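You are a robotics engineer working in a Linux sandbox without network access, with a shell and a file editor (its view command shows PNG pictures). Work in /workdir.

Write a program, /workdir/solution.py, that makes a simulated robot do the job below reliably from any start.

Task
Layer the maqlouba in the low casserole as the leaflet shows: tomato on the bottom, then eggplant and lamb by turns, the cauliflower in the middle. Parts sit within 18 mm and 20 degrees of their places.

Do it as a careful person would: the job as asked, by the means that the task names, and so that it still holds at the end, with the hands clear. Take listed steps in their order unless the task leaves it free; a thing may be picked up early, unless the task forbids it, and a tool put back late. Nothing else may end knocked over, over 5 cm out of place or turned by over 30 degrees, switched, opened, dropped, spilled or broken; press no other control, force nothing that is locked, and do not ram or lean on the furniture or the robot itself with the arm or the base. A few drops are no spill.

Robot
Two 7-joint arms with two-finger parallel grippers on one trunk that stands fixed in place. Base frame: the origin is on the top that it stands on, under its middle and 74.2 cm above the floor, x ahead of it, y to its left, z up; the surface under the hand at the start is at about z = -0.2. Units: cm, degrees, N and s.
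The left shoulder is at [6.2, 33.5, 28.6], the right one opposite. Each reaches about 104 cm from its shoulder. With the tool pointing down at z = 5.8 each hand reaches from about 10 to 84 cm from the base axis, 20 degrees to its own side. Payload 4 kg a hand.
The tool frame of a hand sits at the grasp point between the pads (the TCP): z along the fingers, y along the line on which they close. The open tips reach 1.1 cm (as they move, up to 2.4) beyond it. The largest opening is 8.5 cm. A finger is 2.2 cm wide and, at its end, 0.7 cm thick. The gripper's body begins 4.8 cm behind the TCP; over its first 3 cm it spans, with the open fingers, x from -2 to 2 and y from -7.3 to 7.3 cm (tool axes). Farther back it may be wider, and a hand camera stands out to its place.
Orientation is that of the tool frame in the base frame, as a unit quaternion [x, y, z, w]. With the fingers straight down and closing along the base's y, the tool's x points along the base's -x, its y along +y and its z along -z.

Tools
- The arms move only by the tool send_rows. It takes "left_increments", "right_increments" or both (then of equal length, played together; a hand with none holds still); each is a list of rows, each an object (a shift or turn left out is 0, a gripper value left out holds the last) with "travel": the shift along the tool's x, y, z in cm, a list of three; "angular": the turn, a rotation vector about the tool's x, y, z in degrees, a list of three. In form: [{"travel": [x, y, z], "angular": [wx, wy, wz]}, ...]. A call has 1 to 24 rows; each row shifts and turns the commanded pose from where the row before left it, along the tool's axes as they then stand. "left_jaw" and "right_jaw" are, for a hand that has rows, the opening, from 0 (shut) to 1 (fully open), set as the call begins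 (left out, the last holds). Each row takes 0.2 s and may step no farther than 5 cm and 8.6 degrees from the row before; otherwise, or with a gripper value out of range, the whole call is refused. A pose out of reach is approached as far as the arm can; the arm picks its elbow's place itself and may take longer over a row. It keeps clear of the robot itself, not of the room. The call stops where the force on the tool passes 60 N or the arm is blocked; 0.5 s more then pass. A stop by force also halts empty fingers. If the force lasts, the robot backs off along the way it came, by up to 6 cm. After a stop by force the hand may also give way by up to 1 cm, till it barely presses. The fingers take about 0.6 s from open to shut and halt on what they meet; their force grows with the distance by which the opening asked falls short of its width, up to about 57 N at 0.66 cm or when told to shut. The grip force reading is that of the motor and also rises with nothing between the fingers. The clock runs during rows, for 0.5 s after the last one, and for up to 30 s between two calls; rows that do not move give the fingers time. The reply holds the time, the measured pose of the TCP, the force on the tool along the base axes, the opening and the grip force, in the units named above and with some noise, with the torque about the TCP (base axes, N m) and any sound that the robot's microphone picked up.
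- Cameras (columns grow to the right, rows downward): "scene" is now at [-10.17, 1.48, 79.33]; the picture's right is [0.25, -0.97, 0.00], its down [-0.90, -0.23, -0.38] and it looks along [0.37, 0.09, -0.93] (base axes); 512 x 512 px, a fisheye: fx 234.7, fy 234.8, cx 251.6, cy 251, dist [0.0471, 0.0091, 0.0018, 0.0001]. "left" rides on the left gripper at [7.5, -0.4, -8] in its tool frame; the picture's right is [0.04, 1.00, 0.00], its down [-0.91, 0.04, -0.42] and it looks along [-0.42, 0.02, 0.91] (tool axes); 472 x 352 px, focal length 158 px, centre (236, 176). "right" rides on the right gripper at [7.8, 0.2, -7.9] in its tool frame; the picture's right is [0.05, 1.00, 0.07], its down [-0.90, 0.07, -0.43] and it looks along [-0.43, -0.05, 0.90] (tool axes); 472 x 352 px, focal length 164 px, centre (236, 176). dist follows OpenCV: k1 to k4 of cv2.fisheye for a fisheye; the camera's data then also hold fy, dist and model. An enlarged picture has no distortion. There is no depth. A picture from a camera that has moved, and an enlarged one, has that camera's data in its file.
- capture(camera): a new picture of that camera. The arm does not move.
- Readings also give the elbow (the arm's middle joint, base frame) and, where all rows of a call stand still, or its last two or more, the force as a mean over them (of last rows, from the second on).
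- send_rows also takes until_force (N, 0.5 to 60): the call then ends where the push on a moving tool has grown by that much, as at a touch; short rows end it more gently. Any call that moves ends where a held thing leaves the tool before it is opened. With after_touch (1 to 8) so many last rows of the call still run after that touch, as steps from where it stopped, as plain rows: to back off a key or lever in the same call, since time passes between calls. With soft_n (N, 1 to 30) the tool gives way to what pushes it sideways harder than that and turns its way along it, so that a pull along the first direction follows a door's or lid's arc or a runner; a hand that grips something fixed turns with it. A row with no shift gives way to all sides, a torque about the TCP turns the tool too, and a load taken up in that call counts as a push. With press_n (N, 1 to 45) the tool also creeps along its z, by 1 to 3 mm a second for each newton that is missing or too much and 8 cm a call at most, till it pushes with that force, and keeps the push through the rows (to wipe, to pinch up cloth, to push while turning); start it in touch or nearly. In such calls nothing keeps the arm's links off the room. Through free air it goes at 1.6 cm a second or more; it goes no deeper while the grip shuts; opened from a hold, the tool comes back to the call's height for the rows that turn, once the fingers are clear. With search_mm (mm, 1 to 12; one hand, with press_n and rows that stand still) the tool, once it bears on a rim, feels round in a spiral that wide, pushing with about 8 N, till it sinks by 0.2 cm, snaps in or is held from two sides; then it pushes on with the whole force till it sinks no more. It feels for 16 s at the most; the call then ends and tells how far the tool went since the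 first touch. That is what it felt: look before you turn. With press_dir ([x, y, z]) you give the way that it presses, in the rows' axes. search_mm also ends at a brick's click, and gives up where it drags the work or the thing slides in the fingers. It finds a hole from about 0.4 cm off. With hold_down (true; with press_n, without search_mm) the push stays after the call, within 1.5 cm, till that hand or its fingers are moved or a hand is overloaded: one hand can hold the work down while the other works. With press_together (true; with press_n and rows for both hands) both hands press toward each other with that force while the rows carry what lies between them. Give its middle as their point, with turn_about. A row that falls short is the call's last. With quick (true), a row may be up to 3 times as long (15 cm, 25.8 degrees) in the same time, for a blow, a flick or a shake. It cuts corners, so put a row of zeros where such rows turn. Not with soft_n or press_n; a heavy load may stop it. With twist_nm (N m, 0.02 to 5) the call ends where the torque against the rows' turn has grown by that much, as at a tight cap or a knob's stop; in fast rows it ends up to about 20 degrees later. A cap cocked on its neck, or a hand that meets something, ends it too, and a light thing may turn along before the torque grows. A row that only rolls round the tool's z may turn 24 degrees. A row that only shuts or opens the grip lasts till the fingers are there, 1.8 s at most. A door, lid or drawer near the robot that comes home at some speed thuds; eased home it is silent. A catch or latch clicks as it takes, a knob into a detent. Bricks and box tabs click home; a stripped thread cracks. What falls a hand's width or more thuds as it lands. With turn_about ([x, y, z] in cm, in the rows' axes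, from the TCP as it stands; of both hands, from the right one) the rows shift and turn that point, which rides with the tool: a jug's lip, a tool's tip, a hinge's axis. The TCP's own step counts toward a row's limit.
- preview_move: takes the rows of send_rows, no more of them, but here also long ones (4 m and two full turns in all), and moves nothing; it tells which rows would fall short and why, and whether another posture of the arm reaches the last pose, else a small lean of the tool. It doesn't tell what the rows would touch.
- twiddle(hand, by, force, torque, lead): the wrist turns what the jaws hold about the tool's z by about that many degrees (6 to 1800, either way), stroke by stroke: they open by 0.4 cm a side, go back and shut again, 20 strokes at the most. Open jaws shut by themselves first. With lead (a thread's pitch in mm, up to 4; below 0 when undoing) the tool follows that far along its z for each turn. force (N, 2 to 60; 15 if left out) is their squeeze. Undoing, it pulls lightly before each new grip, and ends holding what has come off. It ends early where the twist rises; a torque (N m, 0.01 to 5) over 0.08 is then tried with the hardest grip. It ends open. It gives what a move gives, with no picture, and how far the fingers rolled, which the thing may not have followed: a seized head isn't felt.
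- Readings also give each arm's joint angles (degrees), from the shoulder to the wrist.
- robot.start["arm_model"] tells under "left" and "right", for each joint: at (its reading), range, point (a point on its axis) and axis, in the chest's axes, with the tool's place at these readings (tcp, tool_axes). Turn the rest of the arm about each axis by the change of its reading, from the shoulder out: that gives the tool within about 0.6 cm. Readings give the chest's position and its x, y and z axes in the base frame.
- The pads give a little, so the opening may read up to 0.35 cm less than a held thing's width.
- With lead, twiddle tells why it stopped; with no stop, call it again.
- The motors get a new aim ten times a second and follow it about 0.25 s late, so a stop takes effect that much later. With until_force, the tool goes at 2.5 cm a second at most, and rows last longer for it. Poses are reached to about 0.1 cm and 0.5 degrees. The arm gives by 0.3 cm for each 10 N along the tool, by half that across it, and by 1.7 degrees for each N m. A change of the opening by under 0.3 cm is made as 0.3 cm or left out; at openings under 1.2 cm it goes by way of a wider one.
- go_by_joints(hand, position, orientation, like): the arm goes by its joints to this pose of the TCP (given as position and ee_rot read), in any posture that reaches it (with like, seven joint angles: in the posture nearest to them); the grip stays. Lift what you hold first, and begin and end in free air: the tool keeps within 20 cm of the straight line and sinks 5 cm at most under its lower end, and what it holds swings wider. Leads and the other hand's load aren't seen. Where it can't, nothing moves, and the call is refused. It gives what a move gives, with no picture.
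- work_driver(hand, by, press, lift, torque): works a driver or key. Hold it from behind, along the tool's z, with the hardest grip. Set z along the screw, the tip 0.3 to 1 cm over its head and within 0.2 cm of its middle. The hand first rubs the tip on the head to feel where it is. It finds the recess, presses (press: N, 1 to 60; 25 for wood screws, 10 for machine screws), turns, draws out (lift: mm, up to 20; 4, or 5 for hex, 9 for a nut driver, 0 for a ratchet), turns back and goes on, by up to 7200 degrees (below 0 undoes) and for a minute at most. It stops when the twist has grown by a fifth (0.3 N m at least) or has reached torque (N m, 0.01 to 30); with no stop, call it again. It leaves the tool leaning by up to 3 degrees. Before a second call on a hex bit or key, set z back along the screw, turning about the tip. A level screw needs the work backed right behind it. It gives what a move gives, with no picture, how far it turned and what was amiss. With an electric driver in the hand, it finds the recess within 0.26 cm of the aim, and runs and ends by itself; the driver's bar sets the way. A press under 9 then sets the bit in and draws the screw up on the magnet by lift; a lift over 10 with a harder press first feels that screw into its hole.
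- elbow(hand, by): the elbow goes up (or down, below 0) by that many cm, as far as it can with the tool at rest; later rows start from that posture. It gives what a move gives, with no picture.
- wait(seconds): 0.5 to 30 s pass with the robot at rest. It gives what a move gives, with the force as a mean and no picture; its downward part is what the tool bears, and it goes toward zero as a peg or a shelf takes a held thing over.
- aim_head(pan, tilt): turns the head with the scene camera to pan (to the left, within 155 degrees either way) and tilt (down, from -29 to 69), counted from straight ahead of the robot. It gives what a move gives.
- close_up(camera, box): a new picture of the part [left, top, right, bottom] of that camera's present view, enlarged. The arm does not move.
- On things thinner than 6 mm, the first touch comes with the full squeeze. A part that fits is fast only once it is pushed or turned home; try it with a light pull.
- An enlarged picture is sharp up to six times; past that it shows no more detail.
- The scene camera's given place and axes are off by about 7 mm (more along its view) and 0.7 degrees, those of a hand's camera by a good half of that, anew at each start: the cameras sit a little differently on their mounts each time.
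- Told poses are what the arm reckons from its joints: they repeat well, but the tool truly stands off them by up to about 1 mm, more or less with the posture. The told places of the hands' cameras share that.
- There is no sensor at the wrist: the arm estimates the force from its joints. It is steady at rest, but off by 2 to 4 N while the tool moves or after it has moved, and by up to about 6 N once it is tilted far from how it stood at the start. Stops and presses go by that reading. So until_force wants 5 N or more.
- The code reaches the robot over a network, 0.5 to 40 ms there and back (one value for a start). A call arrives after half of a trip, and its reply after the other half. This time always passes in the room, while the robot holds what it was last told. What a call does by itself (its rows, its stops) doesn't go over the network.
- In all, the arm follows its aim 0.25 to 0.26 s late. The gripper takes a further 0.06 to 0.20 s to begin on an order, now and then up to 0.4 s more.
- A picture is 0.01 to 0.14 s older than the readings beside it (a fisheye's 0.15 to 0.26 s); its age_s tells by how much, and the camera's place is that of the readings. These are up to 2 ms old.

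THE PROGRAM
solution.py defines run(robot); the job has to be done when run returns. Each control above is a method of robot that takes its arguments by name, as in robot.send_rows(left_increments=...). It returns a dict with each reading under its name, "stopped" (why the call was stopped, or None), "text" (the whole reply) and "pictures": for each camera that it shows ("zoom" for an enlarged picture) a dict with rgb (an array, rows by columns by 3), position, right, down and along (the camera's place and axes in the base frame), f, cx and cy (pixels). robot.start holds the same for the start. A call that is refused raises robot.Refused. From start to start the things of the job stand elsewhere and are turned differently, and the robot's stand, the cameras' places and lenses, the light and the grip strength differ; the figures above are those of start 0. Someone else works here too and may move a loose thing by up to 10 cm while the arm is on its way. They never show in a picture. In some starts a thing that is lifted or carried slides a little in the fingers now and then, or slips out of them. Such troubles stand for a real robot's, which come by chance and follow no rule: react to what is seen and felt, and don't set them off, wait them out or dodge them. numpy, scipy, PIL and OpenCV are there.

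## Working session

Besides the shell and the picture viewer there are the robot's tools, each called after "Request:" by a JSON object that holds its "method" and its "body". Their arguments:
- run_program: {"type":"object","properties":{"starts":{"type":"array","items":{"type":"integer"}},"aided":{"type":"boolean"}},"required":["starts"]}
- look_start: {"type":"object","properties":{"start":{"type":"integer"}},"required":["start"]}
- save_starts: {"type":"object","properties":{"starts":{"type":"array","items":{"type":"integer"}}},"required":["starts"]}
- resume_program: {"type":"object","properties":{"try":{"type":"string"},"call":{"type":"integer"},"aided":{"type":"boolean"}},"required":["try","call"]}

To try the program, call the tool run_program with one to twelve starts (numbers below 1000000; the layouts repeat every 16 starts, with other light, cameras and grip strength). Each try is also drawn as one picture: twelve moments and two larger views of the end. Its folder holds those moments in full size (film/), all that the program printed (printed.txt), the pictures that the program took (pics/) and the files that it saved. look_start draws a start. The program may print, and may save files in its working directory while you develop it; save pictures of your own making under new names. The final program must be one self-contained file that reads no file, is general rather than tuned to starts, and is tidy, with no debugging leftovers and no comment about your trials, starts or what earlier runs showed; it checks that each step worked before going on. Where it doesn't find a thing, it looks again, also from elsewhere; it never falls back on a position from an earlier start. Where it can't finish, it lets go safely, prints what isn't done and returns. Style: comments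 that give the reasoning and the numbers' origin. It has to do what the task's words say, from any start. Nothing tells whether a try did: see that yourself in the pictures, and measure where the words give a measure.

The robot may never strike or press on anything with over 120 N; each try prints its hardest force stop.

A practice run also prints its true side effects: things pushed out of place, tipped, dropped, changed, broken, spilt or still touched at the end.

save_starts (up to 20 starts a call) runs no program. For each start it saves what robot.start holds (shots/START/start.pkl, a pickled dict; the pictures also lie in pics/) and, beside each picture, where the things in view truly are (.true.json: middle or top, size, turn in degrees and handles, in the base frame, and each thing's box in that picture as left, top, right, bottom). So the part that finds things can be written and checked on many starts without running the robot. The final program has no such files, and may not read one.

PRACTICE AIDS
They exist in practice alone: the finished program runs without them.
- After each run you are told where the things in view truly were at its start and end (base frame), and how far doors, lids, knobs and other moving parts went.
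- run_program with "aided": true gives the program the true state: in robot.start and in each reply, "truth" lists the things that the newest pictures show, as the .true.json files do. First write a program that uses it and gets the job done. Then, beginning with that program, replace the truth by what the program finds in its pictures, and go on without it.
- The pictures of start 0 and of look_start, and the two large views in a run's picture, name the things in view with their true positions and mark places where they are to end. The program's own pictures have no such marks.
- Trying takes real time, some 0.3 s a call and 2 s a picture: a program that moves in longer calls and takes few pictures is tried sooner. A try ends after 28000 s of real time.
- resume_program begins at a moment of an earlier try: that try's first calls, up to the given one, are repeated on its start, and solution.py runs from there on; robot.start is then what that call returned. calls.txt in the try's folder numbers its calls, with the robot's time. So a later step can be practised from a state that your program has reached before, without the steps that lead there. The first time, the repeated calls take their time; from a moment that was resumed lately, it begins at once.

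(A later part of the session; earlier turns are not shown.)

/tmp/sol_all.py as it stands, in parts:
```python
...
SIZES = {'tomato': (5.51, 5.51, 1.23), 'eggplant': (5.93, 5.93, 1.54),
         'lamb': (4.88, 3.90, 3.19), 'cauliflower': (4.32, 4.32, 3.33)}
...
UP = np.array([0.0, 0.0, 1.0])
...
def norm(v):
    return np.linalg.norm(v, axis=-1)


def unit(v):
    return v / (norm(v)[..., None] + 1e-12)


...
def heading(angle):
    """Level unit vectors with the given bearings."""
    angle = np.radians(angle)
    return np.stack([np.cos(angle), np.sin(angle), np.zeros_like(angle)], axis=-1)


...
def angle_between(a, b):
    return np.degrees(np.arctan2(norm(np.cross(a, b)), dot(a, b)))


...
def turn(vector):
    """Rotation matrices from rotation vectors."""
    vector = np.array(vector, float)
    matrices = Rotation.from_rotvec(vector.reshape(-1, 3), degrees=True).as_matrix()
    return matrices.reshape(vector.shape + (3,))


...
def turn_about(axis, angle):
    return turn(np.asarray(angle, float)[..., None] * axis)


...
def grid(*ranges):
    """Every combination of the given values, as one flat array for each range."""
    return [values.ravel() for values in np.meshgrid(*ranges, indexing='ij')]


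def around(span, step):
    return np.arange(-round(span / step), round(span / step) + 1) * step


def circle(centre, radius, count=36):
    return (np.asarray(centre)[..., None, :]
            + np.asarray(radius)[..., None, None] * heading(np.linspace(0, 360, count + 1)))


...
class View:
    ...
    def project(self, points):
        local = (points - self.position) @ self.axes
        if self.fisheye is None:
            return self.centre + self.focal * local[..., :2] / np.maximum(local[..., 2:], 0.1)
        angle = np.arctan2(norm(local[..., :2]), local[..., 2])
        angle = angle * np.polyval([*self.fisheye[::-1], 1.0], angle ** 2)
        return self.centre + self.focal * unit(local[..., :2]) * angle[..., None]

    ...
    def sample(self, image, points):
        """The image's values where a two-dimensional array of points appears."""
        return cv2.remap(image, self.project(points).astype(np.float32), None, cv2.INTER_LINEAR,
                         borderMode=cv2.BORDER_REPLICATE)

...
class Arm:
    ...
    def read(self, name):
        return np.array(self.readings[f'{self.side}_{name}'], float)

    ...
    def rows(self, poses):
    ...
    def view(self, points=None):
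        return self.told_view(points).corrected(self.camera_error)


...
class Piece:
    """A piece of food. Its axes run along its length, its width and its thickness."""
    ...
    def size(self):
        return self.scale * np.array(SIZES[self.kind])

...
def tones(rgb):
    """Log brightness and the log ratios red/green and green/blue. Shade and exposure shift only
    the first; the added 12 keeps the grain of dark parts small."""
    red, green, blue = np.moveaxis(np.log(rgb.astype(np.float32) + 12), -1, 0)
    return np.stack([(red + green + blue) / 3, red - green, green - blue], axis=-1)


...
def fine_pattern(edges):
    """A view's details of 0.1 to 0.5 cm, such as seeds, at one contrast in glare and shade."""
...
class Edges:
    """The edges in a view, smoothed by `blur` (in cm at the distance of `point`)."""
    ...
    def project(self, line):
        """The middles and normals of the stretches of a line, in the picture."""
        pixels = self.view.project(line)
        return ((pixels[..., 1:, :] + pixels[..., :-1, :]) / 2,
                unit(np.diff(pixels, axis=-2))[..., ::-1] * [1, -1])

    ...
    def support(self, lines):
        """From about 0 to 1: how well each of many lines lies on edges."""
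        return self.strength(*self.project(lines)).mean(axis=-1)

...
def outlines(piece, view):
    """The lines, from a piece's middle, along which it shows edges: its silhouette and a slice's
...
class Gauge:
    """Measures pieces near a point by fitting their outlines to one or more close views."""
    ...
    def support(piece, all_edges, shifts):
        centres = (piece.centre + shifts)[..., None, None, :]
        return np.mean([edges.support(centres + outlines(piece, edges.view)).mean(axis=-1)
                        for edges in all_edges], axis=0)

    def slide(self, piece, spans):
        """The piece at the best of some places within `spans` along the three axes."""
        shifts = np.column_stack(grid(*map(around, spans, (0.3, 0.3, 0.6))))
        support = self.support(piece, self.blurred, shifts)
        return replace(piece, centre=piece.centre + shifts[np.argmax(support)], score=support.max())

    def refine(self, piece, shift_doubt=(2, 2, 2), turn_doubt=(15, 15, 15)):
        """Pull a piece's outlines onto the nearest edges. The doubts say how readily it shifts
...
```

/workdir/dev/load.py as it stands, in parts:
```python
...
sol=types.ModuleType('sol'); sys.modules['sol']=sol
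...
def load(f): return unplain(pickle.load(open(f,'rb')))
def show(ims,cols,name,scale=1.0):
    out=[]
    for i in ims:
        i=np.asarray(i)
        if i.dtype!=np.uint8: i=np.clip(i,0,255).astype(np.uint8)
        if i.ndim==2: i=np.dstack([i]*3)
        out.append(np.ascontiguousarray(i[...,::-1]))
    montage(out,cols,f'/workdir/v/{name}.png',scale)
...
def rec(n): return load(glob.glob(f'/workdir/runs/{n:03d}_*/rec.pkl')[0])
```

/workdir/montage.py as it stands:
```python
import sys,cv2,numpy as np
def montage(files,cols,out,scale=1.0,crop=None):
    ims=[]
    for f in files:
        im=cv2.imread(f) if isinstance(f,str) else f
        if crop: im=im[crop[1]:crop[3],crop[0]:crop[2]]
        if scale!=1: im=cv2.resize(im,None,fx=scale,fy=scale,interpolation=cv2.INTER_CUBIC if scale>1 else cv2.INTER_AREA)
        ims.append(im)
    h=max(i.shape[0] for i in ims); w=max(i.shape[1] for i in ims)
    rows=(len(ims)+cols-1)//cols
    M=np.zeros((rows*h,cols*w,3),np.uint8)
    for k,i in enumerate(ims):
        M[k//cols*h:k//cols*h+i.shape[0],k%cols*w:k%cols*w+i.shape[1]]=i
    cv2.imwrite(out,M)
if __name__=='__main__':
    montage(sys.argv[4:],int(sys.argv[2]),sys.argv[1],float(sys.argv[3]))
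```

Request:
{"method": "run_program", "body": {"starts": [0,5,6], "aided": true}}

```text
start 0: the program ran to its end; ended at 466 s after 307 calls; force stops 0; side effects: lamb chunk1 was dropped, not set down; picture: runs/024_start0/film.png
truly, at the start (base frame, cm): low casserole middle [34.5, -5.5, 4.0], turned -87.0 degrees; tomato slice middle [59.4, -31.8, 0.4], turned -49.0 degrees; tomato slice middle [21.8, -42.0, 1.5], turned 49.0 degrees; tomato slice middle [40.8, -44.1, 1.5], turned -97.0 degrees; tomato slice middle [10.0, 2.0, 0.4], turned -76.0 degrees; tomato slice middle [28.9, -27.7, 1.5], turned 124.0 degrees; tomato slice middle [41.2, -32.0, 1.5], turned 76.0 degrees; tomato slice middle [20.5, -28.2, 1.5], turned -12.0 degrees; eggplant slice middle [16.3, 30.4, 0.5], turned 168.0 degrees; lamb chunk middle [18.8, 15.4, 2.6], turned -10.0 degrees; eggplant slice middle [34.3, 21.8, 1.8], turned -114.0 degrees; lamb chunk middle [24.5, 17.6, 2.6], turned -149.0 degrees; eggplant slice middle [43.8, 31.8, 1.7], turned -156.0 degrees; lamb chunk middle [29.2, 34.1, 1.4], turned -47.0 degrees; cauliflower floret middle [41.8, 14.8, 2.7], turned 30.0 degrees; leaflet middle [61.4, -4.2, 13.0], turned -87.0 degrees
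truly, at the end (base frame, cm): low casserole middle [34.5, -5.5, 4.0], turned -87.0 degrees; tomato slice middle [59.4, -31.8, 0.4], turned -49.0 degrees; tomato slice middle [21.8, -42.0, 1.5], turned 49.0 degrees; tomato slice middle [40.8, -44.1, 1.5], turned -97.0 degrees; tomato slice middle [10.0, 2.0, 0.4], turned -76.0 degrees; tomato slice middle [28.9, -27.7, 1.5], turned 124.0 degrees; tomato slice middle [41.2, -32.0, 1.5], turned 76.0 degrees; tomato slice middle [20.5, -28.2, 1.5], turned -12.0 degrees; eggplant slice middle [16.3, 30.4, 0.5], turned 168.0 degrees; lamb chunk middle [12.6, 20.1, 1.2], turned -159.0 degrees; eggplant slice middle [34.3, 21.8, 1.8], turned -114.0 degrees; lamb chunk middle [15.0, 15.8, 1.2], turned 148.0 degrees; eggplant slice middle [43.8, 31.8, 1.7], turned -155.0 degrees; lamb chunk middle [29.2, 34.1, 1.4], turned -47.0 degrees; cauliflower floret middle [39.5, 13.7, 2.7], turned 0.0 degrees; small serving board middle [32.2, 20.0, 0.4], turned -80.0 degrees

start 5: the program ran to its end; ended at 469 s after 313 calls; force stops 0; side effects: floret broken; picture: runs/024_start5/film.png
truly, at the start (base frame, cm): low casserole middle [34.6, -5.0, 3.8], turned -94.0 degrees; tomato slice middle [26.2, 28.6, 1.4], turned -148.0 degrees; tomato slice middle [20.1, -34.7, 1.4], turned -147.0 degrees; tomato slice middle [11.3, -23.0, 0.2], turned 35.0 degrees; tomato slice middle [27.0, -37.6, 1.4], turned -76.0 degrees; tomato slice middle [45.8, -34.3, 1.0], turned 119.0 degrees; tomato slice middle [27.8, -46.6, 1.4], turned 21.0 degrees; eggplant slice middle [36.6, 26.6, 1.5], turned -72.0 degrees; lamb chunk middle [44.4, 17.9, 2.4], turned 58.0 degrees; eggplant slice middle [34.5, -26.4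, 1.6], turned 92.0 degrees; lamb chunk middle [14.5, 6.8, 1.2], turned 15.0 degrees; eggplant slice middle [38.5, 34.3, 0.4], turned 118.0 degrees; lamb chunk middle [51.5, 31.5, 1.4], turned -34.0 degrees; cauliflower floret middle [37.8, 13.4, 2.4], turned -13.0 degrees; leaflet middle [61.3, -8.3, 12.9], turned -96.0 degrees; small serving board middle [36.1, 20.2, 0.2], turned -95.0 degrees
truly, at the end (base frame, cm): low casserole middle [34.6, -5.0, 3.8], turned -94.0 degrees; tomato slice middle [26.2, 28.6, 1.4], turned -148.0 degrees; tomato slice middle [20.1, -34.7, 1.4], turned -147.0 degrees; tomato slice middle [11.3, -23.0, 0.2], turned 35.0 degrees; tomato slice middle [27.0, -37.6, 1.4], turned -76.0 degrees; tomato slice middle [45.8, -34.3, 1.0], turned 119.0 degrees; eggplant slice middle [36.6, 26.9, 1.5], turned -73.0 degrees; lamb chunk middle [44.5, 17.9, 2.4], turned 59.0 degrees; eggplant slice middle [34.5, -26.4, 1.6], turned 92.0 degrees; lamb chunk middle [14.9, 7.7, 1.4], turned 77.0 degrees; eggplant slice middle [38.5, 34.3, 0.4], turned 118.0 degrees; lamb chunk middle [51.5, 31.5, 1.4], turned -34.0 degrees; cauliflower floret middle [35.9, 9.1, 1.9], turned 161.0 degrees; small serving board middle [36.1, 20.2, 0.2], turned -95.0 degrees

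start 6: the program ran to its end; ended at 444 s after 267 calls; force stops 0; side effects: floret was dropped, not set down; picture: runs/024_start6/film.png
truly, at the start (base frame, cm): low casserole middle [32.2, 2.9, 3.4], turned -72.0 degrees; tomato slice middle [30.7, -16.4, 1.1], turned 134.0 degrees; tomato slice middle [14.4, -24.9, -0.1], turned 114.0 degrees; tomato slice middle [31.3, -44.7, -0.1], turned 68.0 degrees; tomato slice middle [57.3, -31.9, -0.1], turned 84.0 degrees; tomato slice middle [36.2, -28.1, 1.1], turned 127.0 degrees; tomato slice middle [41.3, -20.0, 1.1], turned -123.0 degrees; tomato slice middle [44.7, -30.4, 1.1], turned -56.0 degrees; eggplant slice middle [21.5, 30.3, 1.3], turned 97.0 degrees; lamb chunk middle [14.4, 26.6, 0.8], turned 54.0 degrees; eggplant slice middle [26.0, 20.8, 1.3], turned -83.0 degrees; lamb chunk middle [39.1, 40.7, 0.8], turned -59.0 degrees; eggplant slice middle [33.6, 24.7, 1.3], turned 96.0 degrees; lamb chunk middle [43.6, 19.1, 2.1], turned -127.0 degrees; cauliflower floret middle [28.6, 39.6, 0.9], turned -87.0 degrees; white cutting board middle [36.7, -25.4, -0.1], turned -87.0 degrees
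truly, at the end (base frame, cm): low casserole middle [31.4, 2.4, 3.4], turned -72.0 degrees; tomato slice middle [30.7, -16.4, 1.1], turned 134.0 degrees; tomato slice middle [14.4, -24.9, -0.1], turned 114.0 degrees; tomato slice middle [31.3, -44.7, -0.1], turned 68.0 degrees; tomato slice middle [57.3, -31.9, -0.1], turned 84.0 degrees; tomato slice middle [36.2, -28.1, 1.1], turned 127.0 degrees; tomato slice middle [41.3, -20.0, 1.1], turned -123.0 degrees; tomato slice middle [44.7, -30.4, 1.1], turned -56.0 degrees; eggplant slice middle [21.3, 30.0, 1.3], turned 103.0 degrees; lamb chunk middle [14.4, 26.6, 0.8], turned 54.0 degrees; eggplant slice middle [26.0, 20.8, 1.3], turned -83.0 degrees; lamb chunk middle [39.1, 40.7, 0.8], turned -59.0 degrees; eggplant slice middle [33.6, 24.7, 1.3], turned 96.0 degrees; lamb chunk middle [39.3, 14.2, 1.4], turned 140.0 degrees; cauliflower floret middle [29.2, 34.2, 2.1], turned 79.0 degrees; leaflet middle [61.4, 1.0, 12.5], turned -82.0 degrees
```

```bash
cd /workdir && for k in 0 5 6; do cat runs/024_start$k/log.txt; echo; done
```

```text
cauliflower [41.8, 14.8, 2.7] [4.3, 4.3, 3.3] T 0 30.0 | e [ 0.   -0.02  0.06] t0 s0.52
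cauliflower [38.7, 16.9, 2.7] [4.3, 4.3, 3.3] T 0 20.0 | e [-0.05 -0.03  0.06] t0 s0.49
cauliflower [45.6, 8.9, 1.4] [4.3, 4.3, 3.3] T 0 18.0 | e [-0.02 -0.02  0.08] t0 s0.52
cauliflower [44.3, 15.1, 2.7] [4.3, 4.3, 3.3] T 0 24.0 | e [0.   0.05 0.05] t0 s0.52
cauliflower [51.9, 22.7, 1.4] [4.3, 4.3, 3.3] T 0 2.0 | e [-0.08 -0.01  0.1 ] t0 s0.49
cauliflower [42.3, 19.1, 2.7] [4.3, 4.3, 3.3] T 0 -5.0 | e [ 0.   -0.01  0.04] t0 s0.50
cauliflower [39.5, 13.7, 2.7] [4.3, 4.3, 3.3] T 0 0.0 | e [-0.01  0.04  0.1 ] t0 s0.53
lamb [18.8, 15.4, 2.6] [4.9, 3.9, 3.2] T 0 -10.0 | e [-0.09  0.    0.08] t0 s0.63
lamb [24.5, 17.6, 2.6] [4.9, 3.9, 3.2] T 0 -149.0 | e [-0.09 -0.    0.1 ] t0 s0.63
lamb [20.8, 18.5, 2.6] [4.9, 3.9, 3.2] T 0 -133.0 | e [-0.12  0.01  0.08] t0 s0.61
lamb [15.2, 9.9, 1.2] [4.9, 3.9, 3.2] T 171 149.0 | e [-0.12 -0.04  0.04] t169 s0.63
lamb [15.0, 15.8, 1.2] [4.9, 3.9, 3.2] T 171 148.0 | e [-0.05 -0.   -0.03] t180 s0.52

cauliflower [37.8, 13.4, 2.4] [4.4, 4.3, 3.3] T 0 -13.0 | e [0.03 0.   0.18] t0 s0.51
cauliflower [41.9, 11.9, 2.4] [4.4, 4.3, 3.3] T 128 -57.0 | e [0.03 0.26 0.67] t0 s0.46
cauliflower [37.4, 9.3, 2.6] [4.4, 4.3, 3.3] T 67 67.0 | e [-0.37 -0.08  0.16] t0 s0.35
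cauliflower [32.5, 24.3, 2.2] [4.4, 4.3, 3.3] T 152 106.0 | e [-0.11  0.01  0.74] t0 s0.44
cauliflower [37.7, 14.3, 2.4] [4.4, 4.3, 3.3] T 1 143.0 | e [-0.01 -0.13 -0.01] t0 s0.56
setback the cauliflower isn't where it was
cauliflower [40.5, 22.4, 2.4] [4.4, 4.3, 3.3] T 1 144.0 | e [-0.1  -0.12  0.05] t0 s0.53
cauliflower [35.8, 9.1, 1.9] [4.4, 4.3, 3.3] T 53 164.0 | e [-0.02  0.37  0.03] t0 s0.41
lamb [14.5, 6.8, 1.2] [4.9, 3.9, 3.2] T 0 15.0 | e [-0.02 -0.03  0.03] t0 s0.63
lamb [20.7, 9.4, 1.2] [4.9, 3.9, 3.2] T 0 7.0 | e [0.05 0.04 0.01] t0 s0.56
lamb [19.2, 6.8, 1.2] [4.9, 3.9, 3.2] T 0 28.0 | e [ 0.04 -0.05  0.04] t0 s0.60
lamb [20.7, 9.0, 1.2] [4.9, 3.9, 3.2] T 0 34.0 | e [-0.05  0.07  0.1 ] t0 s0.56
lamb [14.9, 7.7, 1.4] [4.9, 3.9, 3.2] T 80 77.0 | e [0.04 0.02 0.13] t82 s0.60

cauliflower [28.6, 39.6, 0.9] [4.3, 4.2, 3.3] T 0 -87.0 | e [ 0.15 -0.14 -0.07] t0 s0.47
setback a finger met something beside the cauliflower
cauliflower [28.6, 39.6, 0.9] [4.3, 4.2, 3.3] T 0 -87.0 | e [ 0.   -0.12 -0.33] t0 s0.41
setback the cauliflower isn't where it was
cauliflower [28.6, 39.6, 0.9] [4.3, 4.2, 3.3] T 0 -87.0 | e [ 0.1  -0.15  0.1 ] t0 s0.50
cauliflower [23.8, 34.1, 2.2] [4.3, 4.2, 3.3] T 133 -53.0 | e [ 0.27 -0.03  0.79] t0 s0.41
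setback the arm fell short
cauliflower [24.4, 34.1, 2.1] [4.3, 4.2, 3.3] T 158 -47.0 | e [-0.17 -0.18  0.76] t0 s0.43
setback the arm fell short
cauliflower [24.1, 42.1, 0.7] [4.3, 4.2, 3.3] T 158 71.0 | e [ 0.   -0.05  0.7 ] t0 s0.51
cauliflower [29.2, 34.2, 2.1] [4.3, 4.2, 3.3] T 142 79.0 | e [ 0.23 -0.12  0.55] t0 s0.53
lamb [43.6, 19.1, 2.1] [4.8, 3.8, 3.1] T 0 -127.0 | e [ 0.02 -0.04  0.04] t0 s0.55
lamb [47.1, 11.2, 1.0] [4.8, 3.8, 3.1] T 80 -138.0 | e [-0.04 -0.01  0.19] t80 s0.53
lamb [39.3, 14.2, 1.4] [4.8, 3.8, 3.1] T 106 140.0 | e [ 0.08 -0.01 -0.03] t97 s0.42
setback no grasp of the lamb has room
lamb [39.3, 14.2, 1.4] [4.8, 3.8, 3.1] T 106 140.0 | e [-0.14  0.02 -0.26] t100 s0.44
setback no grasp of the lamb has room
lamb [39.3, 14.2, 1.4] [4.8, 3.8, 3.1] T 106 140.0 | e [ 0.11 -0.07 -0.16] t94 s0.48
```

```bash
cd /workdir && cat > dev/t_drop.py <<'E'
import sys; sys.path.insert(0,'dev')
from load import *
ims=[]
for k in (5,6):
    R=load(f'runs/024_start{k}/drop.pkl')
    for kind,vs,t,pot in R:
        if kind!='cauliflower': continue
        if t['tilt']<5 and len(ims)>2: continue
        for v in vs[:3]:
            c=v.project(np.array(t['centre'])); r=3.0*v.focal/norm(v.position-t['centre'])
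            M=np.array([[110/r,0,110-c[0]*110/r],[0,110/r,110-c[1]*110/r]])
            im=cv2.warpAffine(v.rgb,M,(220,220),flags=cv2.INTER_CUBIC)
            cv2.putText(im,f"{t['tilt']} {t['yaw']:.0f}",(2,14),0,0.5,(255,0,0),1)
            ims.append(im)
show(ims,6,'x')
E
python dev/t_drop.py
```

```text
(no output)
```

View /workdir/v/x.png

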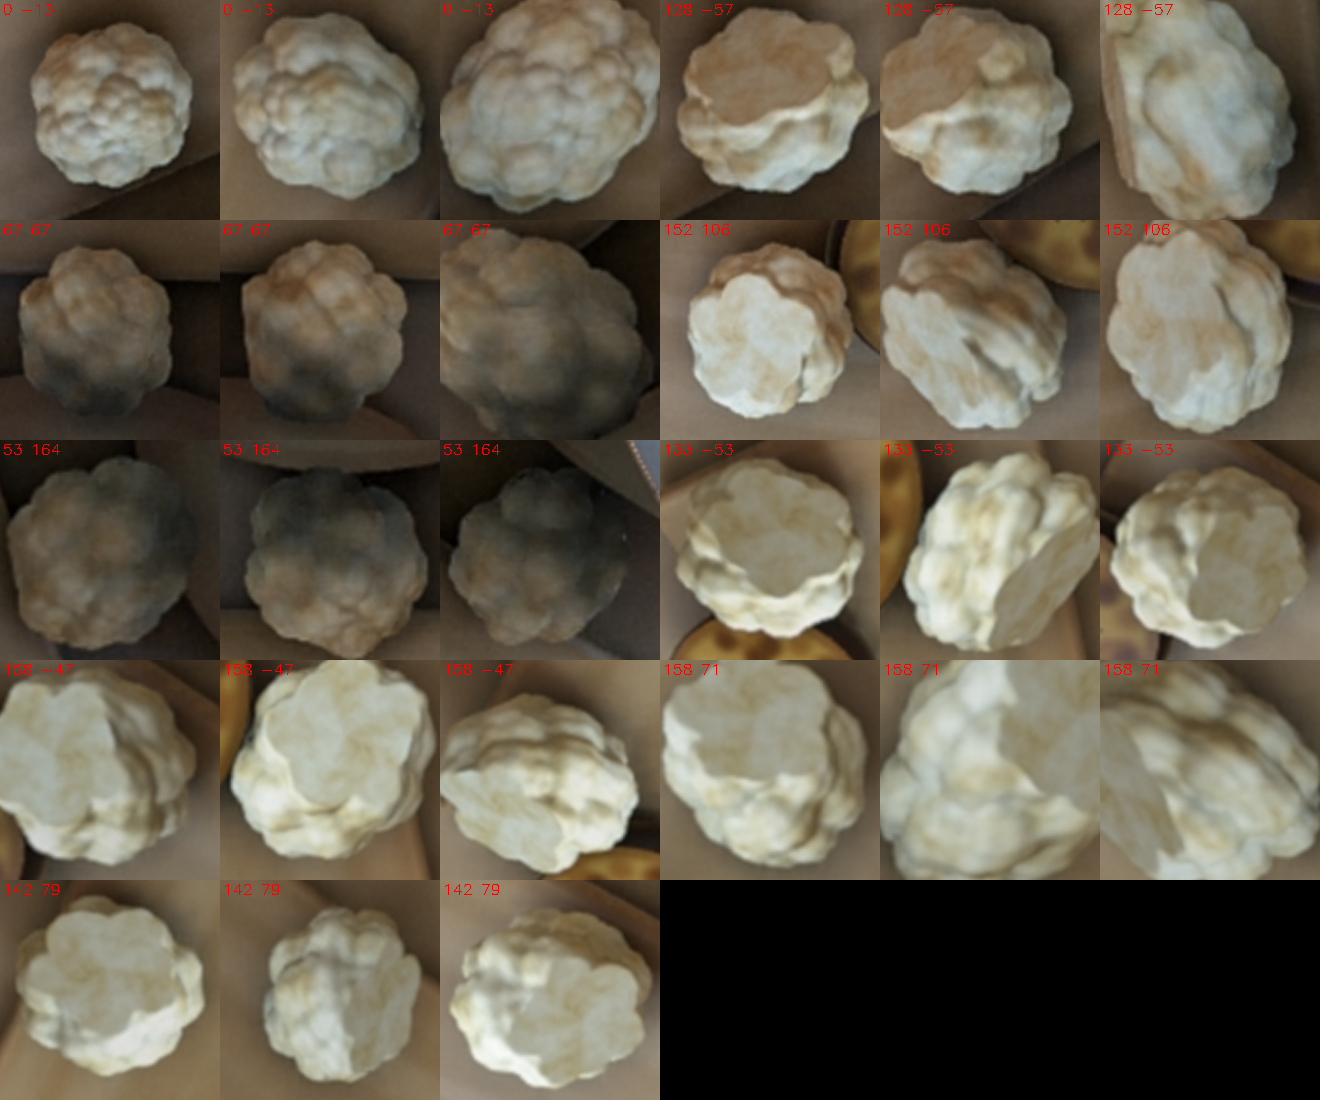

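```bash
cd /workdir && cat > dev/t_flo.py <<'E'
import sys; sys.path.insert(0,'dev')
from load import *
def florets():
    D=[]
    for f in sorted(glob.glob('runs/*/drop.pkl')):
        for kind,vs,t,pot in load(f):
            if kind=='cauliflower': D.append((f.split('/')[1],vs,t,pot))
    for f in sorted(glob.glob('runs/*/rec.pkl')):
        try: R=load(f)
        except Exception as e: continue
        for r in R:
            if r[0]=='inspect' and r[1][2] is not None and r[1][2].kind=='cauliflower': vs,pot=r[1][0],r[1][3]
            elif r[0]=='review' and any(p.kind=='cauliflower' for p in r[1][0]): vs,pot=r[1][1],r[1][4]
            else: continue
            t=[t for t in r[2] if t['name'].startswith('caul')]
            if t: D.append((f.split('/')[1]+r[0][0],vs,t[0],pot))
    return D
if __name__=='__main__':
    D=florets(); print(len(D)); print(D[8][2]); print([(d[0],d[2]['tilt']) for d in D][21:])
E
python dev/t_flo.py; ls runs/*/*.pkl | sed 's/.*\///' | sort | uniq -c
```

```text
59
{'name': 'cauliflower floret', 'centre': [37.8, 13.4, 2.4], 'size': [4.4, 4.3, 3.3], 'yaw': -13.0, 'tilt': 0, 'foot_top_z': [0.8, 4.1]}
[('024_start0', 0), ('024_start0', 0), ('024_start0', 0), ('024_start0', 0), ('024_start0', 0), ('024_start0', 0), ('024_start0', 0), ('024_start5', 0), ('024_start5', 128), ('024_start5', 67), ('024_start5', 152), ('024_start5', 1), ('024_start5', 1), ('024_start5', 53), ('024_start6', 0), ('024_start6', 0), ('024_start6', 0), ('024_start6', 133), ('024_start6', 158), ('024_start6', 158), ('024_start6', 142), ('021_start3i', 0), ('021_start3i', 0), ('021_start3r', 0), ('022_start0i', 0), ('022_start0r', 0), ('022_start1i', 0), ('022_start1r', 0), ('022_start10i', 0), ('022_start10r', 0), ('022_start4i', 0), ('022_start4i', 0), ('022_start4r',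 0), ('022_start5i', 0), ('022_start5r', 0), ('022_start9i', 0), ('022_start9i', 0), ('022_start9r', 0)]
      6 drop.pkl
      1 hand.pkl
      1 orbit.pkl
      1 p.pkl
      9 rec.pkl
     12 survey.pkl
```

```bash
cd /workdir && cat > dev/t_flo2.py <<'E'
import sys; sys.path.insert(0,'dev')
from t_flo import *
from scipy.optimize import minimize
D=florets()
H=np.array([-.5,-.35,-.15,.05,.25,.4,.48])
def surf(R): return np.vstack([circle(h*UP,r,24) for h,r in zip(H,R)])*SIZES['cauliflower']
def sil(pts,c,view):
    px=view.project(c+pts).astype(np.float32); hull=cv2.convexHull(px,returnPoints=False).ravel(); hull=np.append(hull,hull[0])
    al=np.cumsum([0,*norm(np.diff(px[hull],axis=0))])
    return np.column_stack([np.interp(np.linspace(0,al[-1],49),al,col) for col in pts[hull].T])
S=[d for d in D if d[2]['tilt']>5]+D[0:8:2]+D[22:50:3]
E=[[Edges(v,np.array(d[2]['centre']),0.12) for v in d[1]] for d in S]
sh=np.column_stack(grid(*[around(.1,.1)]*3))
def sc(i,R,ax,shifts):
    d=S[i]; c=np.array(d[2]['centre']); s=d[3].scale; pts=s*surf(R)@ax.T; out=[]; rim=[]
    for e in E[i]:
        out.append(e.support((c+shifts)[...,None,:]+sil(pts,c,e.view)))
        if -ax[:,2]@unit(e.view.position-c)>0.25: rim.append(e.support((c+shifts)[...,None,:]+pts[:25]))
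    return np.mean(out,axis=0),np.mean(rim,axis=0) if rim else 0*out[0]
R=np.array([.37,.44,.48,.47,.40,.27,.12])
for it in range(3):
    A=[]
    for i,d in enumerate(S):
        c=[(turn_about(heading(float(b)),d[2]['tilt'])) for b in (range(0,360,6) if d[2]['tilt']>5 else [0])]
        v=np.array([sum(sc(i,R,ax,sh)) for ax in c]); j,k=np.unravel_index(v.argmax(),v.shape); A.append((c[j],sh[k]))
    f=lambda R:-np.mean([sum(sc(i,R,*A[i])) for i in range(len(S))])
    R=minimize(f,R,method='Powell',options=dict(maxfev=250,xtol=.003),bounds=[(r-.05,r+.05) for r in R]).x; print(np.round(R,3).tolist(),f(R))
for i,d in enumerate(S): print(d[2]['tilt'],np.array(sc(i,R,*A[i])),end='; ')
pickle.dump([a[0] for a in A[:8]],open('/tmp/floA.pkl','wb'))
ims=[]
for i,d in enumerate(S[:10]):
    for v in d[1][:3]:
        cc=np.array(d[2]['centre'])+A[i][1]; pts=d[3].scale*surf(R)@A[i][0].T
        c=v.project(cc); r=3.3*v.focal/((cc-v.position)@v.axes[:,2])
        M=np.array([[90/r,0,90-c[0]*90/r],[0,90/r,90-c[1]*90/r]])
        im=cv2.warpAffine(v.rgb,M,(180,180),flags=cv2.INTER_CUBIC)
        L=[sil(pts,cc,v)]+[pts[:25]]*int(-A[i][0][:,2]@unit(v.position-cc)>0.25)
        for l in L:
            for q in v.project(cc+l)@M[:,:2].T+M[:,2]: cv2.circle(im,(int(q[0]),int(q[1])),1,(0,255,0),-1)
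        ims.append(im)
show(ims,6,'x')
E
time python dev/t_flo2.py
```

```text
[0.37, 0.446, 0.504, 0.483, 0.401, 0.253, 0.108] -0.5715567655825662
[0.365, 0.445, 0.501, 0.485, 0.401, 0.215, 0.142] -0.5879771798560721
[0.366, 0.442, 0.504, 0.486, 0.405, 0.247, 0.148] -0.5886617102069088
128 [0.49 0.31]; 67 [0.45 0.  ]; 152 [0.49 0.31]; 53 [0.36 0.  ]; 133 [0.47 0.29]; 158 [0.48 0.23]; 158 [0.44 0.27]; 142 [0.47 0.31]; 0 [0.51 0.  ]; 0 [0.47 0.  ]; 0 [0.51 0.  ]; 0 [0.51 0.  ]; 0 [0.51 0.  ]; 0 [0.45 0.  ]; 0 [0.53 0.  ]; 152 [0.49 0.31]; 53 [0.36 0.  ]; 0 [0.51 0.  ]; 158 [0.44 0.27]; 0 [0.58 0.  ]; 0 [0.64 0.  ]; 0 [0.52 0.  ]; 
real	0m9.261s
user	0m9.233s
sys	0m0.220s
```

View /workdir/v/x.png

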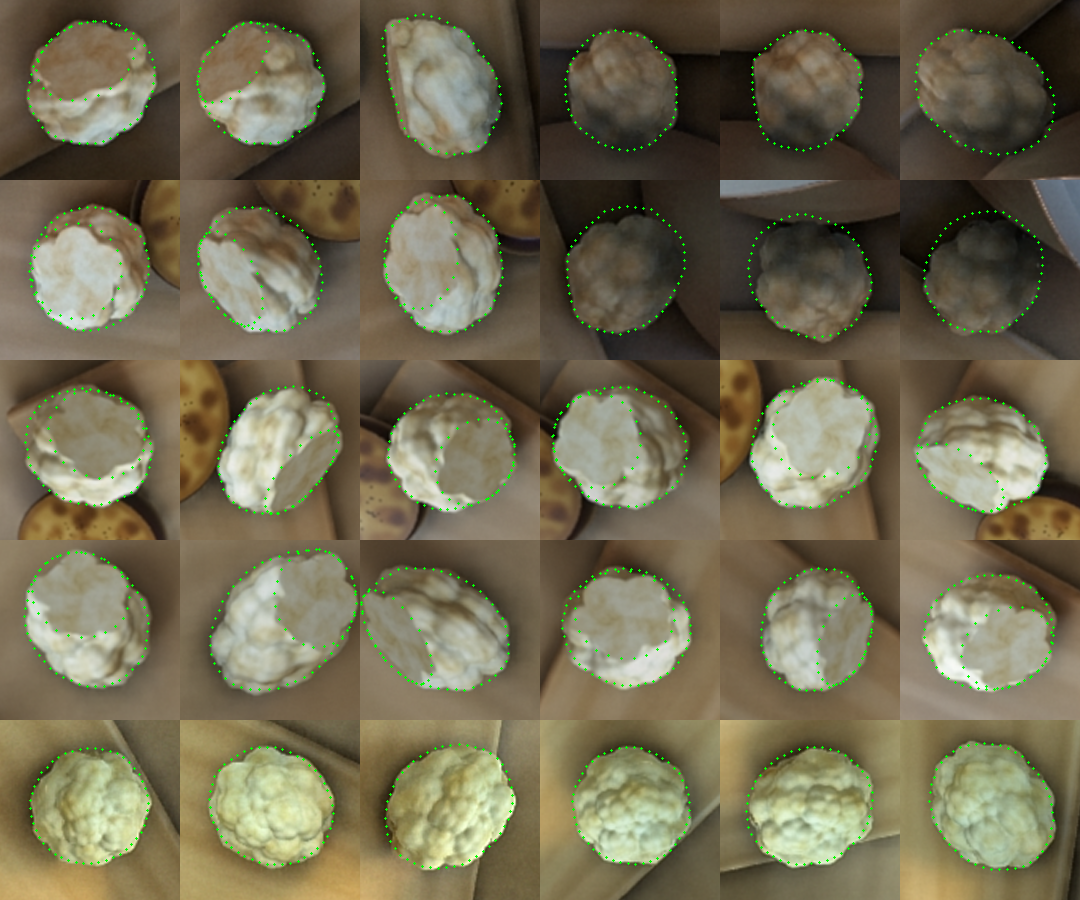

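```bash
cd /workdir && cat > dev/t_flo3.py <<'E'
import sys; sys.path.insert(0,'dev')
from t_flo import *
import sol
D=florets(); A=pickle.load(open('/tmp/floA.pkl','rb'))
P=((-.5,.366),(-.35,.442),(-.15,.5),(.05,.486),(.25,.405),(.48,.15))
old=sol.surface
SURF=np.vstack([circle(h*UP,r,24) for h,r in P])*SIZES['cauliflower']
sol.surface=lambda k: SURF if k=='cauliflower' else old(k)
tips=[np.zeros(3)]+[t*heading(b) for t in range(15,181,15) for b in np.linspace(0,360,max(1,round(24*np.sin(np.radians(t)))),endpoint=False)]
AX=turn(tips); OUT=[]; k=0
for name,vs,t,pot in D:
  ta=A[k][:,2] if t['tilt']>5 else UP; k+=t['tilt']>5
  for sub in ([vs[:2]]+[vs]*(len(vs)>2)):
    c=np.array(t['centre']); g=Gauge(sub,c); up=g.refine(g.slide(Piece('cauliflower',pot.scale,c),(1.2,1.2,1.8)))
    ball=up.centre-0.4*UP; rows=[]
    grads=[]
    for e in g.sharp:
        b=cv2.GaussianBlur(tones(e.view.rgb)[...,0],(0,0),0.05*e.pixels_per_cm); grads.append(np.hypot(*np.gradient(b))*e.pixels_per_cm)
    for ax in AX:
        p=replace(up,centre=ball+0.4*ax[:,2],axes=ax)
        sh=np.column_stack(grid(around(.2,.1),around(.2,.1),around(.4,.2)))
        s=g.support(p,g.blurred,sh); p.centre=p.centre+sh[s.argmax()]
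        r=[]
        for e,es,gr in zip(g.blurred,g.sharp,grads):
            f=-ax[:,2]@unit(e.view.position-p.centre)
            disc=p.centre+circle(-.5*UP,np.linspace(.06,.27,6))*p.size@ax.T
            rim=p.centre+circle(-.5*UP,.366)*p.size@ax.T
            body=p.centre+np.linspace(.15,.8,8)[:,None,None]*outlines(p,e.view)[0]
            r.append([f,e.support(rim),e.view.sample(np.abs(es.field),disc).mean(),e.view.sample(np.abs(es.field),body).mean(),e.view.sample(gr,disc).mean(),e.view.sample(gr,body).mean()])
        rows.append((s.max(),r))
    OUT.append((name,t['tilt'],ta,np.array([r[0] for r in rows]),np.array([r[1] for r in rows])))
pickle.dump((AX,OUT),open('/tmp/flo3.pkl','wb'))
E
time python dev/t_flo3.py
cat > dev/t_flo4.py <<'E'
import sys; sys.path.insert(0,'dev')
from load import *
AX,OUT=pickle.load(open('/tmp/flo3.pkl','rb'))
def ev(fn,label):
    ups=[];tl=[]
    for name,tilt,ta,s,r in OUT:
        v=fn(s,r); j=v.argmax(); far=angle_between(AX[:,:,2],UP)>40
        if tilt<5: ups.append(v[far].max()-v[0])
        else: tl.append(f'{tilt}/{r.shape[1]}:{v[j]-v[0]:.2f},{angle_between(AX[j][:,2],ta):.0f}')
    print(label,np.sort(ups)[-6:],' '.join(tl))
w=lambda r:np.clip(r[...,0]*2,0,1)
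ev(lambda s,r:s,'sil')
ev(lambda s,r:s+(w(r)*(r[...,1]-.15)).mean(1),'rim')
ev(lambda s,r:s+.3*(w(r)*(.75-r[...,2]/r[...,3])).mean(1),'field')
ev(lambda s,r:s+.5*(w(r)*(.8-r[...,4]/r[...,5])).mean(1),'grad')
ev(lambda s,r:s+(w(r)*(.5*(r[...,1]-.15)+.3*(.75-r[...,2]/r[...,3]))).mean(1),'both')
print([ (t,np.round(r[...,4][r[...,0]>.6].min(),2)) for n,t,ta,s,r in OUT if r.shape[1]==2].__repr__().replace('np.float64',''))
E
python dev/t_flo4.py
```

```text
sil [0.04 0.04 0.06 0.08 0.09 0.11] 128/2:0.04,166 128/3:0.05,13 67/2:0.10,23 67/3:0.06,23 152/2:0.06,160 152/3:0.07,19 53/2:0.10,39 53/3:0.04,107 133/2:0.09,13 133/3:0.08,174 158/2:0.03,153 158/3:0.03,172 158/2:0.04,164 158/3:0.05,10 142/2:0.06,158 142/3:0.03,15
rim [0.24 0.24 0.25 0.26 0.27 0.29] 128/2:0.16,80 128/3:0.12,9 67/2:0.18,147 67/3:0.12,147 152/2:0.24,9 152/3:0.23,9 53/2:0.18,107 53/3:0.11,118 133/2:0.16,3 133/3:0.14,3 158/2:0.16,8 158/3:0.12,8 158/2:0.15,95 158/3:0.14,81 142/2:0.24,75 142/3:0.17,7
field [0.02 0.04 0.06 0.06 0.08 0.09] 128/2:0.04,166 128/3:0.04,166 67/2:0.08,8 67/3:0.05,23 152/2:0.06,160 152/3:0.06,171 53/2:0.10,39 53/3:0.04,39 133/2:0.08,174 133/3:0.08,174 158/2:0.03,153 158/3:0.03,172 158/2:0.04,164 158/3:0.02,164 142/2:0.06,158 142/3:0.02,165
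grad [0.18 0.18 0.2  0.2  0.21 0.21] 128/2:0.17,9 128/3:0.12,12 67/2:0.08,8 67/3:0.05,8 152/2:0.22,9 152/3:0.22,9 53/2:0.10,39 53/3:0.04,39 133/2:0.20,3 133/3:0.22,3 158/2:0.18,8 158/3:0.19,15 158/2:0.14,8 158/3:0.18,10 142/2:0.10,7 142/3:0.13,7
both [0.09 0.09 0.09 0.1  0.13 0.13] 128/2:0.06,9 128/3:0.05,9 67/2:0.10,23 67/3:0.07,23 152/2:0.10,9 152/3:0.11,9 53/2:0.10,39 53/3:0.04,39 133/2:0.08,174 133/3:0.08,174 158/2:0.07,8 158/3:0.06,8 158/2:0.04,16 158/3:0.03,16 142/2:0.11,75 142/3:0.06,7
[(0, (0.38)), (0, (0.38)), (0, (0.51)), (0, (0.43)), (0, (0.38)), (0, (0.38)), (0, (0.52)), (0, (0.44)), (0, (0.47)), (0, (0.53)), (0, (0.44)), (0, (0.47)), (0, (0.46)), (0, (0.54)), (0, (0.16)), (0, (0.26)), (0, (0.41)), (0, (0.39)), (0, (0.29)), (0, (0.34)), (0, (0.41)), (0, (0.39)), (0, (0.25)), (0, (0.44)), (0, (0.37)), (0, (0.43)), (0, (0.41)), (0, (0.43)), (0, (0.44)), (128, (0.28)), (67, (0.45)), (152, (0.24)), (1, (0.5)), (1, (0.36)), (53, (0.4)), (0, (0.14)), (0, (0.14)), (0, (0.41)), (133, (0.23)), (158, (0.2)), (158, (0.2)), (142, (0.23)), (0, (0.45)), (0, (0.46)), (0, (0.47)), (0, (0.39)), (0, (0.06)), (0, (0.41)), (0, (0.24)), (0, (0.38)), (0, (0.43)), (0, (0.18)), (0, (0.22)), (0, (0.12)), (0, (0.44)), (0, (0.32)), (0, (0.19)), (0, (0.2)), (0, (0.08))]
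real	0m52.658s
user	0m52.590s
sys	0m0.252s
```

```bash
cd /workdir && cat > dev/t_flo5.py <<'E'
import sys; sys.path.insert(0,'dev')
from t_flo import *
import sol
D=florets(); A=pickle.load(open('/tmp/floA.pkl','rb'))
P=((-.5,.366),(-.35,.442),(-.15,.5),(.05,.486),(.25,.405),(.48,.15))
old=sol.surface
SURF=np.vstack([circle(h*UP,r,24) for h,r in P])*SIZES['cauliflower']
sol.surface=lambda k: SURF if k=='cauliflower' else old(k)
def cut(g,piece,half,slack):
    cell=.05; margin=int(slack/cell)
    x,y=np.meshgrid(around(half+slack,cell),around(half+slack,cell)); square=np.stack([x,y,0*x],-1)
    best=(0,UP)
    for pair in combinations([(e.view,fine_pattern(e)) for e in g.sharp],2):
        for tilt in product(around(70,7),repeat=2):
            ax=turn([*tilt,0]); top=piece.centre-.4*UP+1.27*ax[:,2]
            if max(angle_between(ax[:,2],v.position-top) for v,_ in pair)>70: continue
            a,b=(v.sample(p,top+square@ax.T) for v,p in pair)
            s=cv2.matchTemplate(b,a[margin:-margin,margin:-margin],cv2.TM_CCORR_NORMED).max()
            if s>best[0]: best=(s,-ax[:,2])
    return best
C=[(0.9,.3),(1.1,.3),(1.3,.3),(1.5,.3)]
res={c:([],[]) for c in C}; k=0
for name,vs,t,pot in D:
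  ta=A[k][:,2] if t['tilt']>5 else UP; k+=t['tilt']>5
  for sub in ([vs[:2]]*(t['tilt']>5)+[vs]):
    c=np.array(t['centre']); g=Gauge(sub,c); up=g.refine(g.slide(Piece('cauliflower',pot.scale,c),(1.2,1.2,1.8)))
    for cfg in C:
        s,n=cut(g,up,*cfg)
        if t['tilt']<5: res[cfg][0].append(s)
        else: res[cfg][1].append(f"{t['tilt']}/{len(sub)}:{s:.2f},{angle_between(n,ta):.0f}")
for c in C: print(c,np.sort(res[c][0])[[0,25,-10,-5,-3,-2,-1]],' '.join(res[c][1]))
E
time python dev/t_flo5.py
```

```text
(0.9, 0.3) [0.46 0.75 0.86 0.9  0.95 0.95 0.95] 128/2:0.87,3 128/3:0.87,3 67/2:0.49,89 67/3:0.64,91 152/2:0.74,2 152/3:0.92,2 53/2:0.58,76 53/3:0.71,116 133/2:0.74,2 133/3:0.96,2 158/2:0.92,1 158/3:0.93,1 158/2:0.93,2 158/3:0.91,2 142/2:0.76,4 142/3:0.94,4
(1.1, 0.3) [0.43 0.67 0.79 0.85 0.9  0.9  0.9 ] 128/2:0.82,9 128/3:0.82,9 67/2:0.49,82 67/3:0.61,84 152/2:0.72,8 152/3:0.90,8 53/2:0.62,81 53/3:0.63,81 133/2:0.72,2 133/3:0.93,2 158/2:0.85,1 158/3:0.87,1 158/2:0.88,5 158/3:0.88,5 142/2:0.75,4 142/3:0.88,4
(1.3, 0.3) [0.4  0.59 0.67 0.78 0.8  0.81 0.81] 128/2:0.78,3 128/3:0.78,3 67/2:0.43,73 67/3:0.57,93 152/2:0.73,8 152/3:0.80,8 53/2:0.56,81 53/3:0.58,79 133/2:0.62,2 133/3:0.81,8 158/2:0.73,1 158/3:0.81,6 158/2:0.82,2 158/3:0.81,2 142/2:0.70,4 142/3:0.79,5
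(1.5, 0.3) [0.37 0.51 0.6  0.68 0.73 0.75 0.77] 128/2:0.67,3 128/3:0.67,3 67/2:0.40,99 67/3:0.47,85 152/2:0.74,8 152/3:0.74,8 53/2:0.50,81 53/3:0.54,77 133/2:0.58,2 133/3:0.73,22 158/2:0.61,1 158/3:0.73,6 158/2:0.73,2 158/3:0.72,2 142/2:0.66,5 142/3:0.73,5
real	1m32.951s
user	1m32.249s
sys	0m0.628s
```

```bash
cd /workdir && python - <<'E'
s=open('dev/t_flo5.py').read()
i=s.index('def cut(')
s=s[:i]+'''def cut(g,piece,half,slack):
    cell=.05; margin=int(slack/cell)
    x,y=np.meshgrid(around(half+slack,cell),around(half+slack,cell)); square=np.stack([x,y,0*x],-1)
    dome=np.stack([x,y,-(x*x+y*y)/4.0],-1)
    rows=[]
    pats=[(e.view,fine_pattern(e)) for e in g.sharp]
    for tilt in product(around(70,7),repeat=2):
        ax=turn([*tilt,0]); top=piece.centre-.4*UP+1.27*ax[:,2]
        for pair in combinations(pats,2):
            if max(angle_between(ax[:,2],v.position-top) for v,_ in pair)>70: continue
            r=[]
            for shape,t in ((square,top),(dome,top+.8*ax[:,2])):
                a,b=(v.sample(p,t+shape@ax.T) for v,p in pair)
                r.append(cv2.matchTemplate(b,a[margin:-margin,margin:-margin],cv2.TM_CCORR_NORMED).max())
            rows.append((*r,angle_between(*[v.position-top for v,_ in pair]),*-ax[:,2]))
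    return np.array(rows)
C=[(0.9,.3),(1.1,.3),(1.1,.15)]
OUT=[]; k=0
for name,vs,t,pot in D:
  ta=A[k][:,2] if t['tilt']>5 else UP; k+=t['tilt']>5
  for sub in ([vs[:2]]*(len(vs)>2)+[vs]):
    c=np.array(t['centre']); g=Gauge(sub,c); up=g.refine(g.slide(Piece('cauliflower',pot.scale,c),(1.2,1.2,1.8)))
    OUT.append((name,t['tilt'],len(sub),ta,[cut(g,up,*cfg) for cfg in C]))
pickle.dump(OUT,open('/tmp/flo5.pkl','wb'))
for i,c in enumerate(C):
    ups=[];tl=[]
    for name,tilt,n,ta,rs in OUT:
        r=rs[i]; b=r[r[:,0].argmax()]
        if tilt<100: ups.append((b[0]-b[1],b[0],b[2]))
        else: tl.append(f'{tilt}/{n}:{b[0]:.2f}-{b[1]:.2f},{angle_between(b[3:],ta):.0f}')
    print(c,np.array(sorted(ups))[-7:].T,' '.join(tl))
'''
open('dev/t_flo6.py','w').write(s)
E
time python dev/t_flo6.py
```

```text
(0.9, 0.3) [[ 0.14  0.16  0.22  0.22  0.22  0.22  0.23]
 [ 0.78  0.62  0.71  0.77  0.75  0.74  0.74]
 [32.87 33.33 36.43 31.05 31.37 33.3  33.29]] 128/2:0.87-0.28,3 128/3:0.87-0.13,3 152/2:0.74-0.08,2 152/3:0.92-0.47,2 133/2:0.74-0.30,2 133/3:0.96-0.69,2 158/2:0.92-0.24,1 158/3:0.93-0.24,1 158/2:0.93-0.43,2 158/3:0.91-0.27,2 142/2:0.76-0.10,4 142/3:0.94-0.79,4
(1.1, 0.3) [[ 0.21  0.22  0.22  0.27  0.27  0.28  0.31]
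 [ 0.73  0.72  0.67  0.76  0.79  0.79  0.66]
 [32.89 32.91 39.46 31.94 32.13 32.15 38.52]] 128/2:0.82-0.16,9 128/3:0.82-0.09,9 152/2:0.72-0.09,8 152/3:0.90-0.55,8 133/2:0.72-0.21,2 133/3:0.93-0.59,2 158/2:0.85-0.37,1 158/3:0.87-0.35,1 158/2:0.88-0.30,5 158/3:0.88-0.14,5 142/2:0.75-0.21,4 142/3:0.88-0.68,4
(1.1, 0.15) [[ 0.18  0.18  0.2   0.21  0.26  0.29  0.5 ]
 [ 0.46  0.59  0.72  0.59  0.66  0.68  0.66]
 [35.62 23.5  23.61 23.5  31.73 31.78 38.52]] 128/2:0.69-0.16,8 128/3:0.82--0.16,9 152/2:0.43-0.13,10 152/3:0.90-0.38,8 133/2:0.72-0.07,2 133/3:0.93-0.39,2 158/2:0.85-0.12,1 158/3:0.87-0.10,1 158/2:0.88-0.10,5 158/3:0.88--0.02,5 142/2:0.44-0.16,4 142/3:0.88-0.52,4
real	2m13.725s
user	2m12.575s
sys	0m0.748s
```

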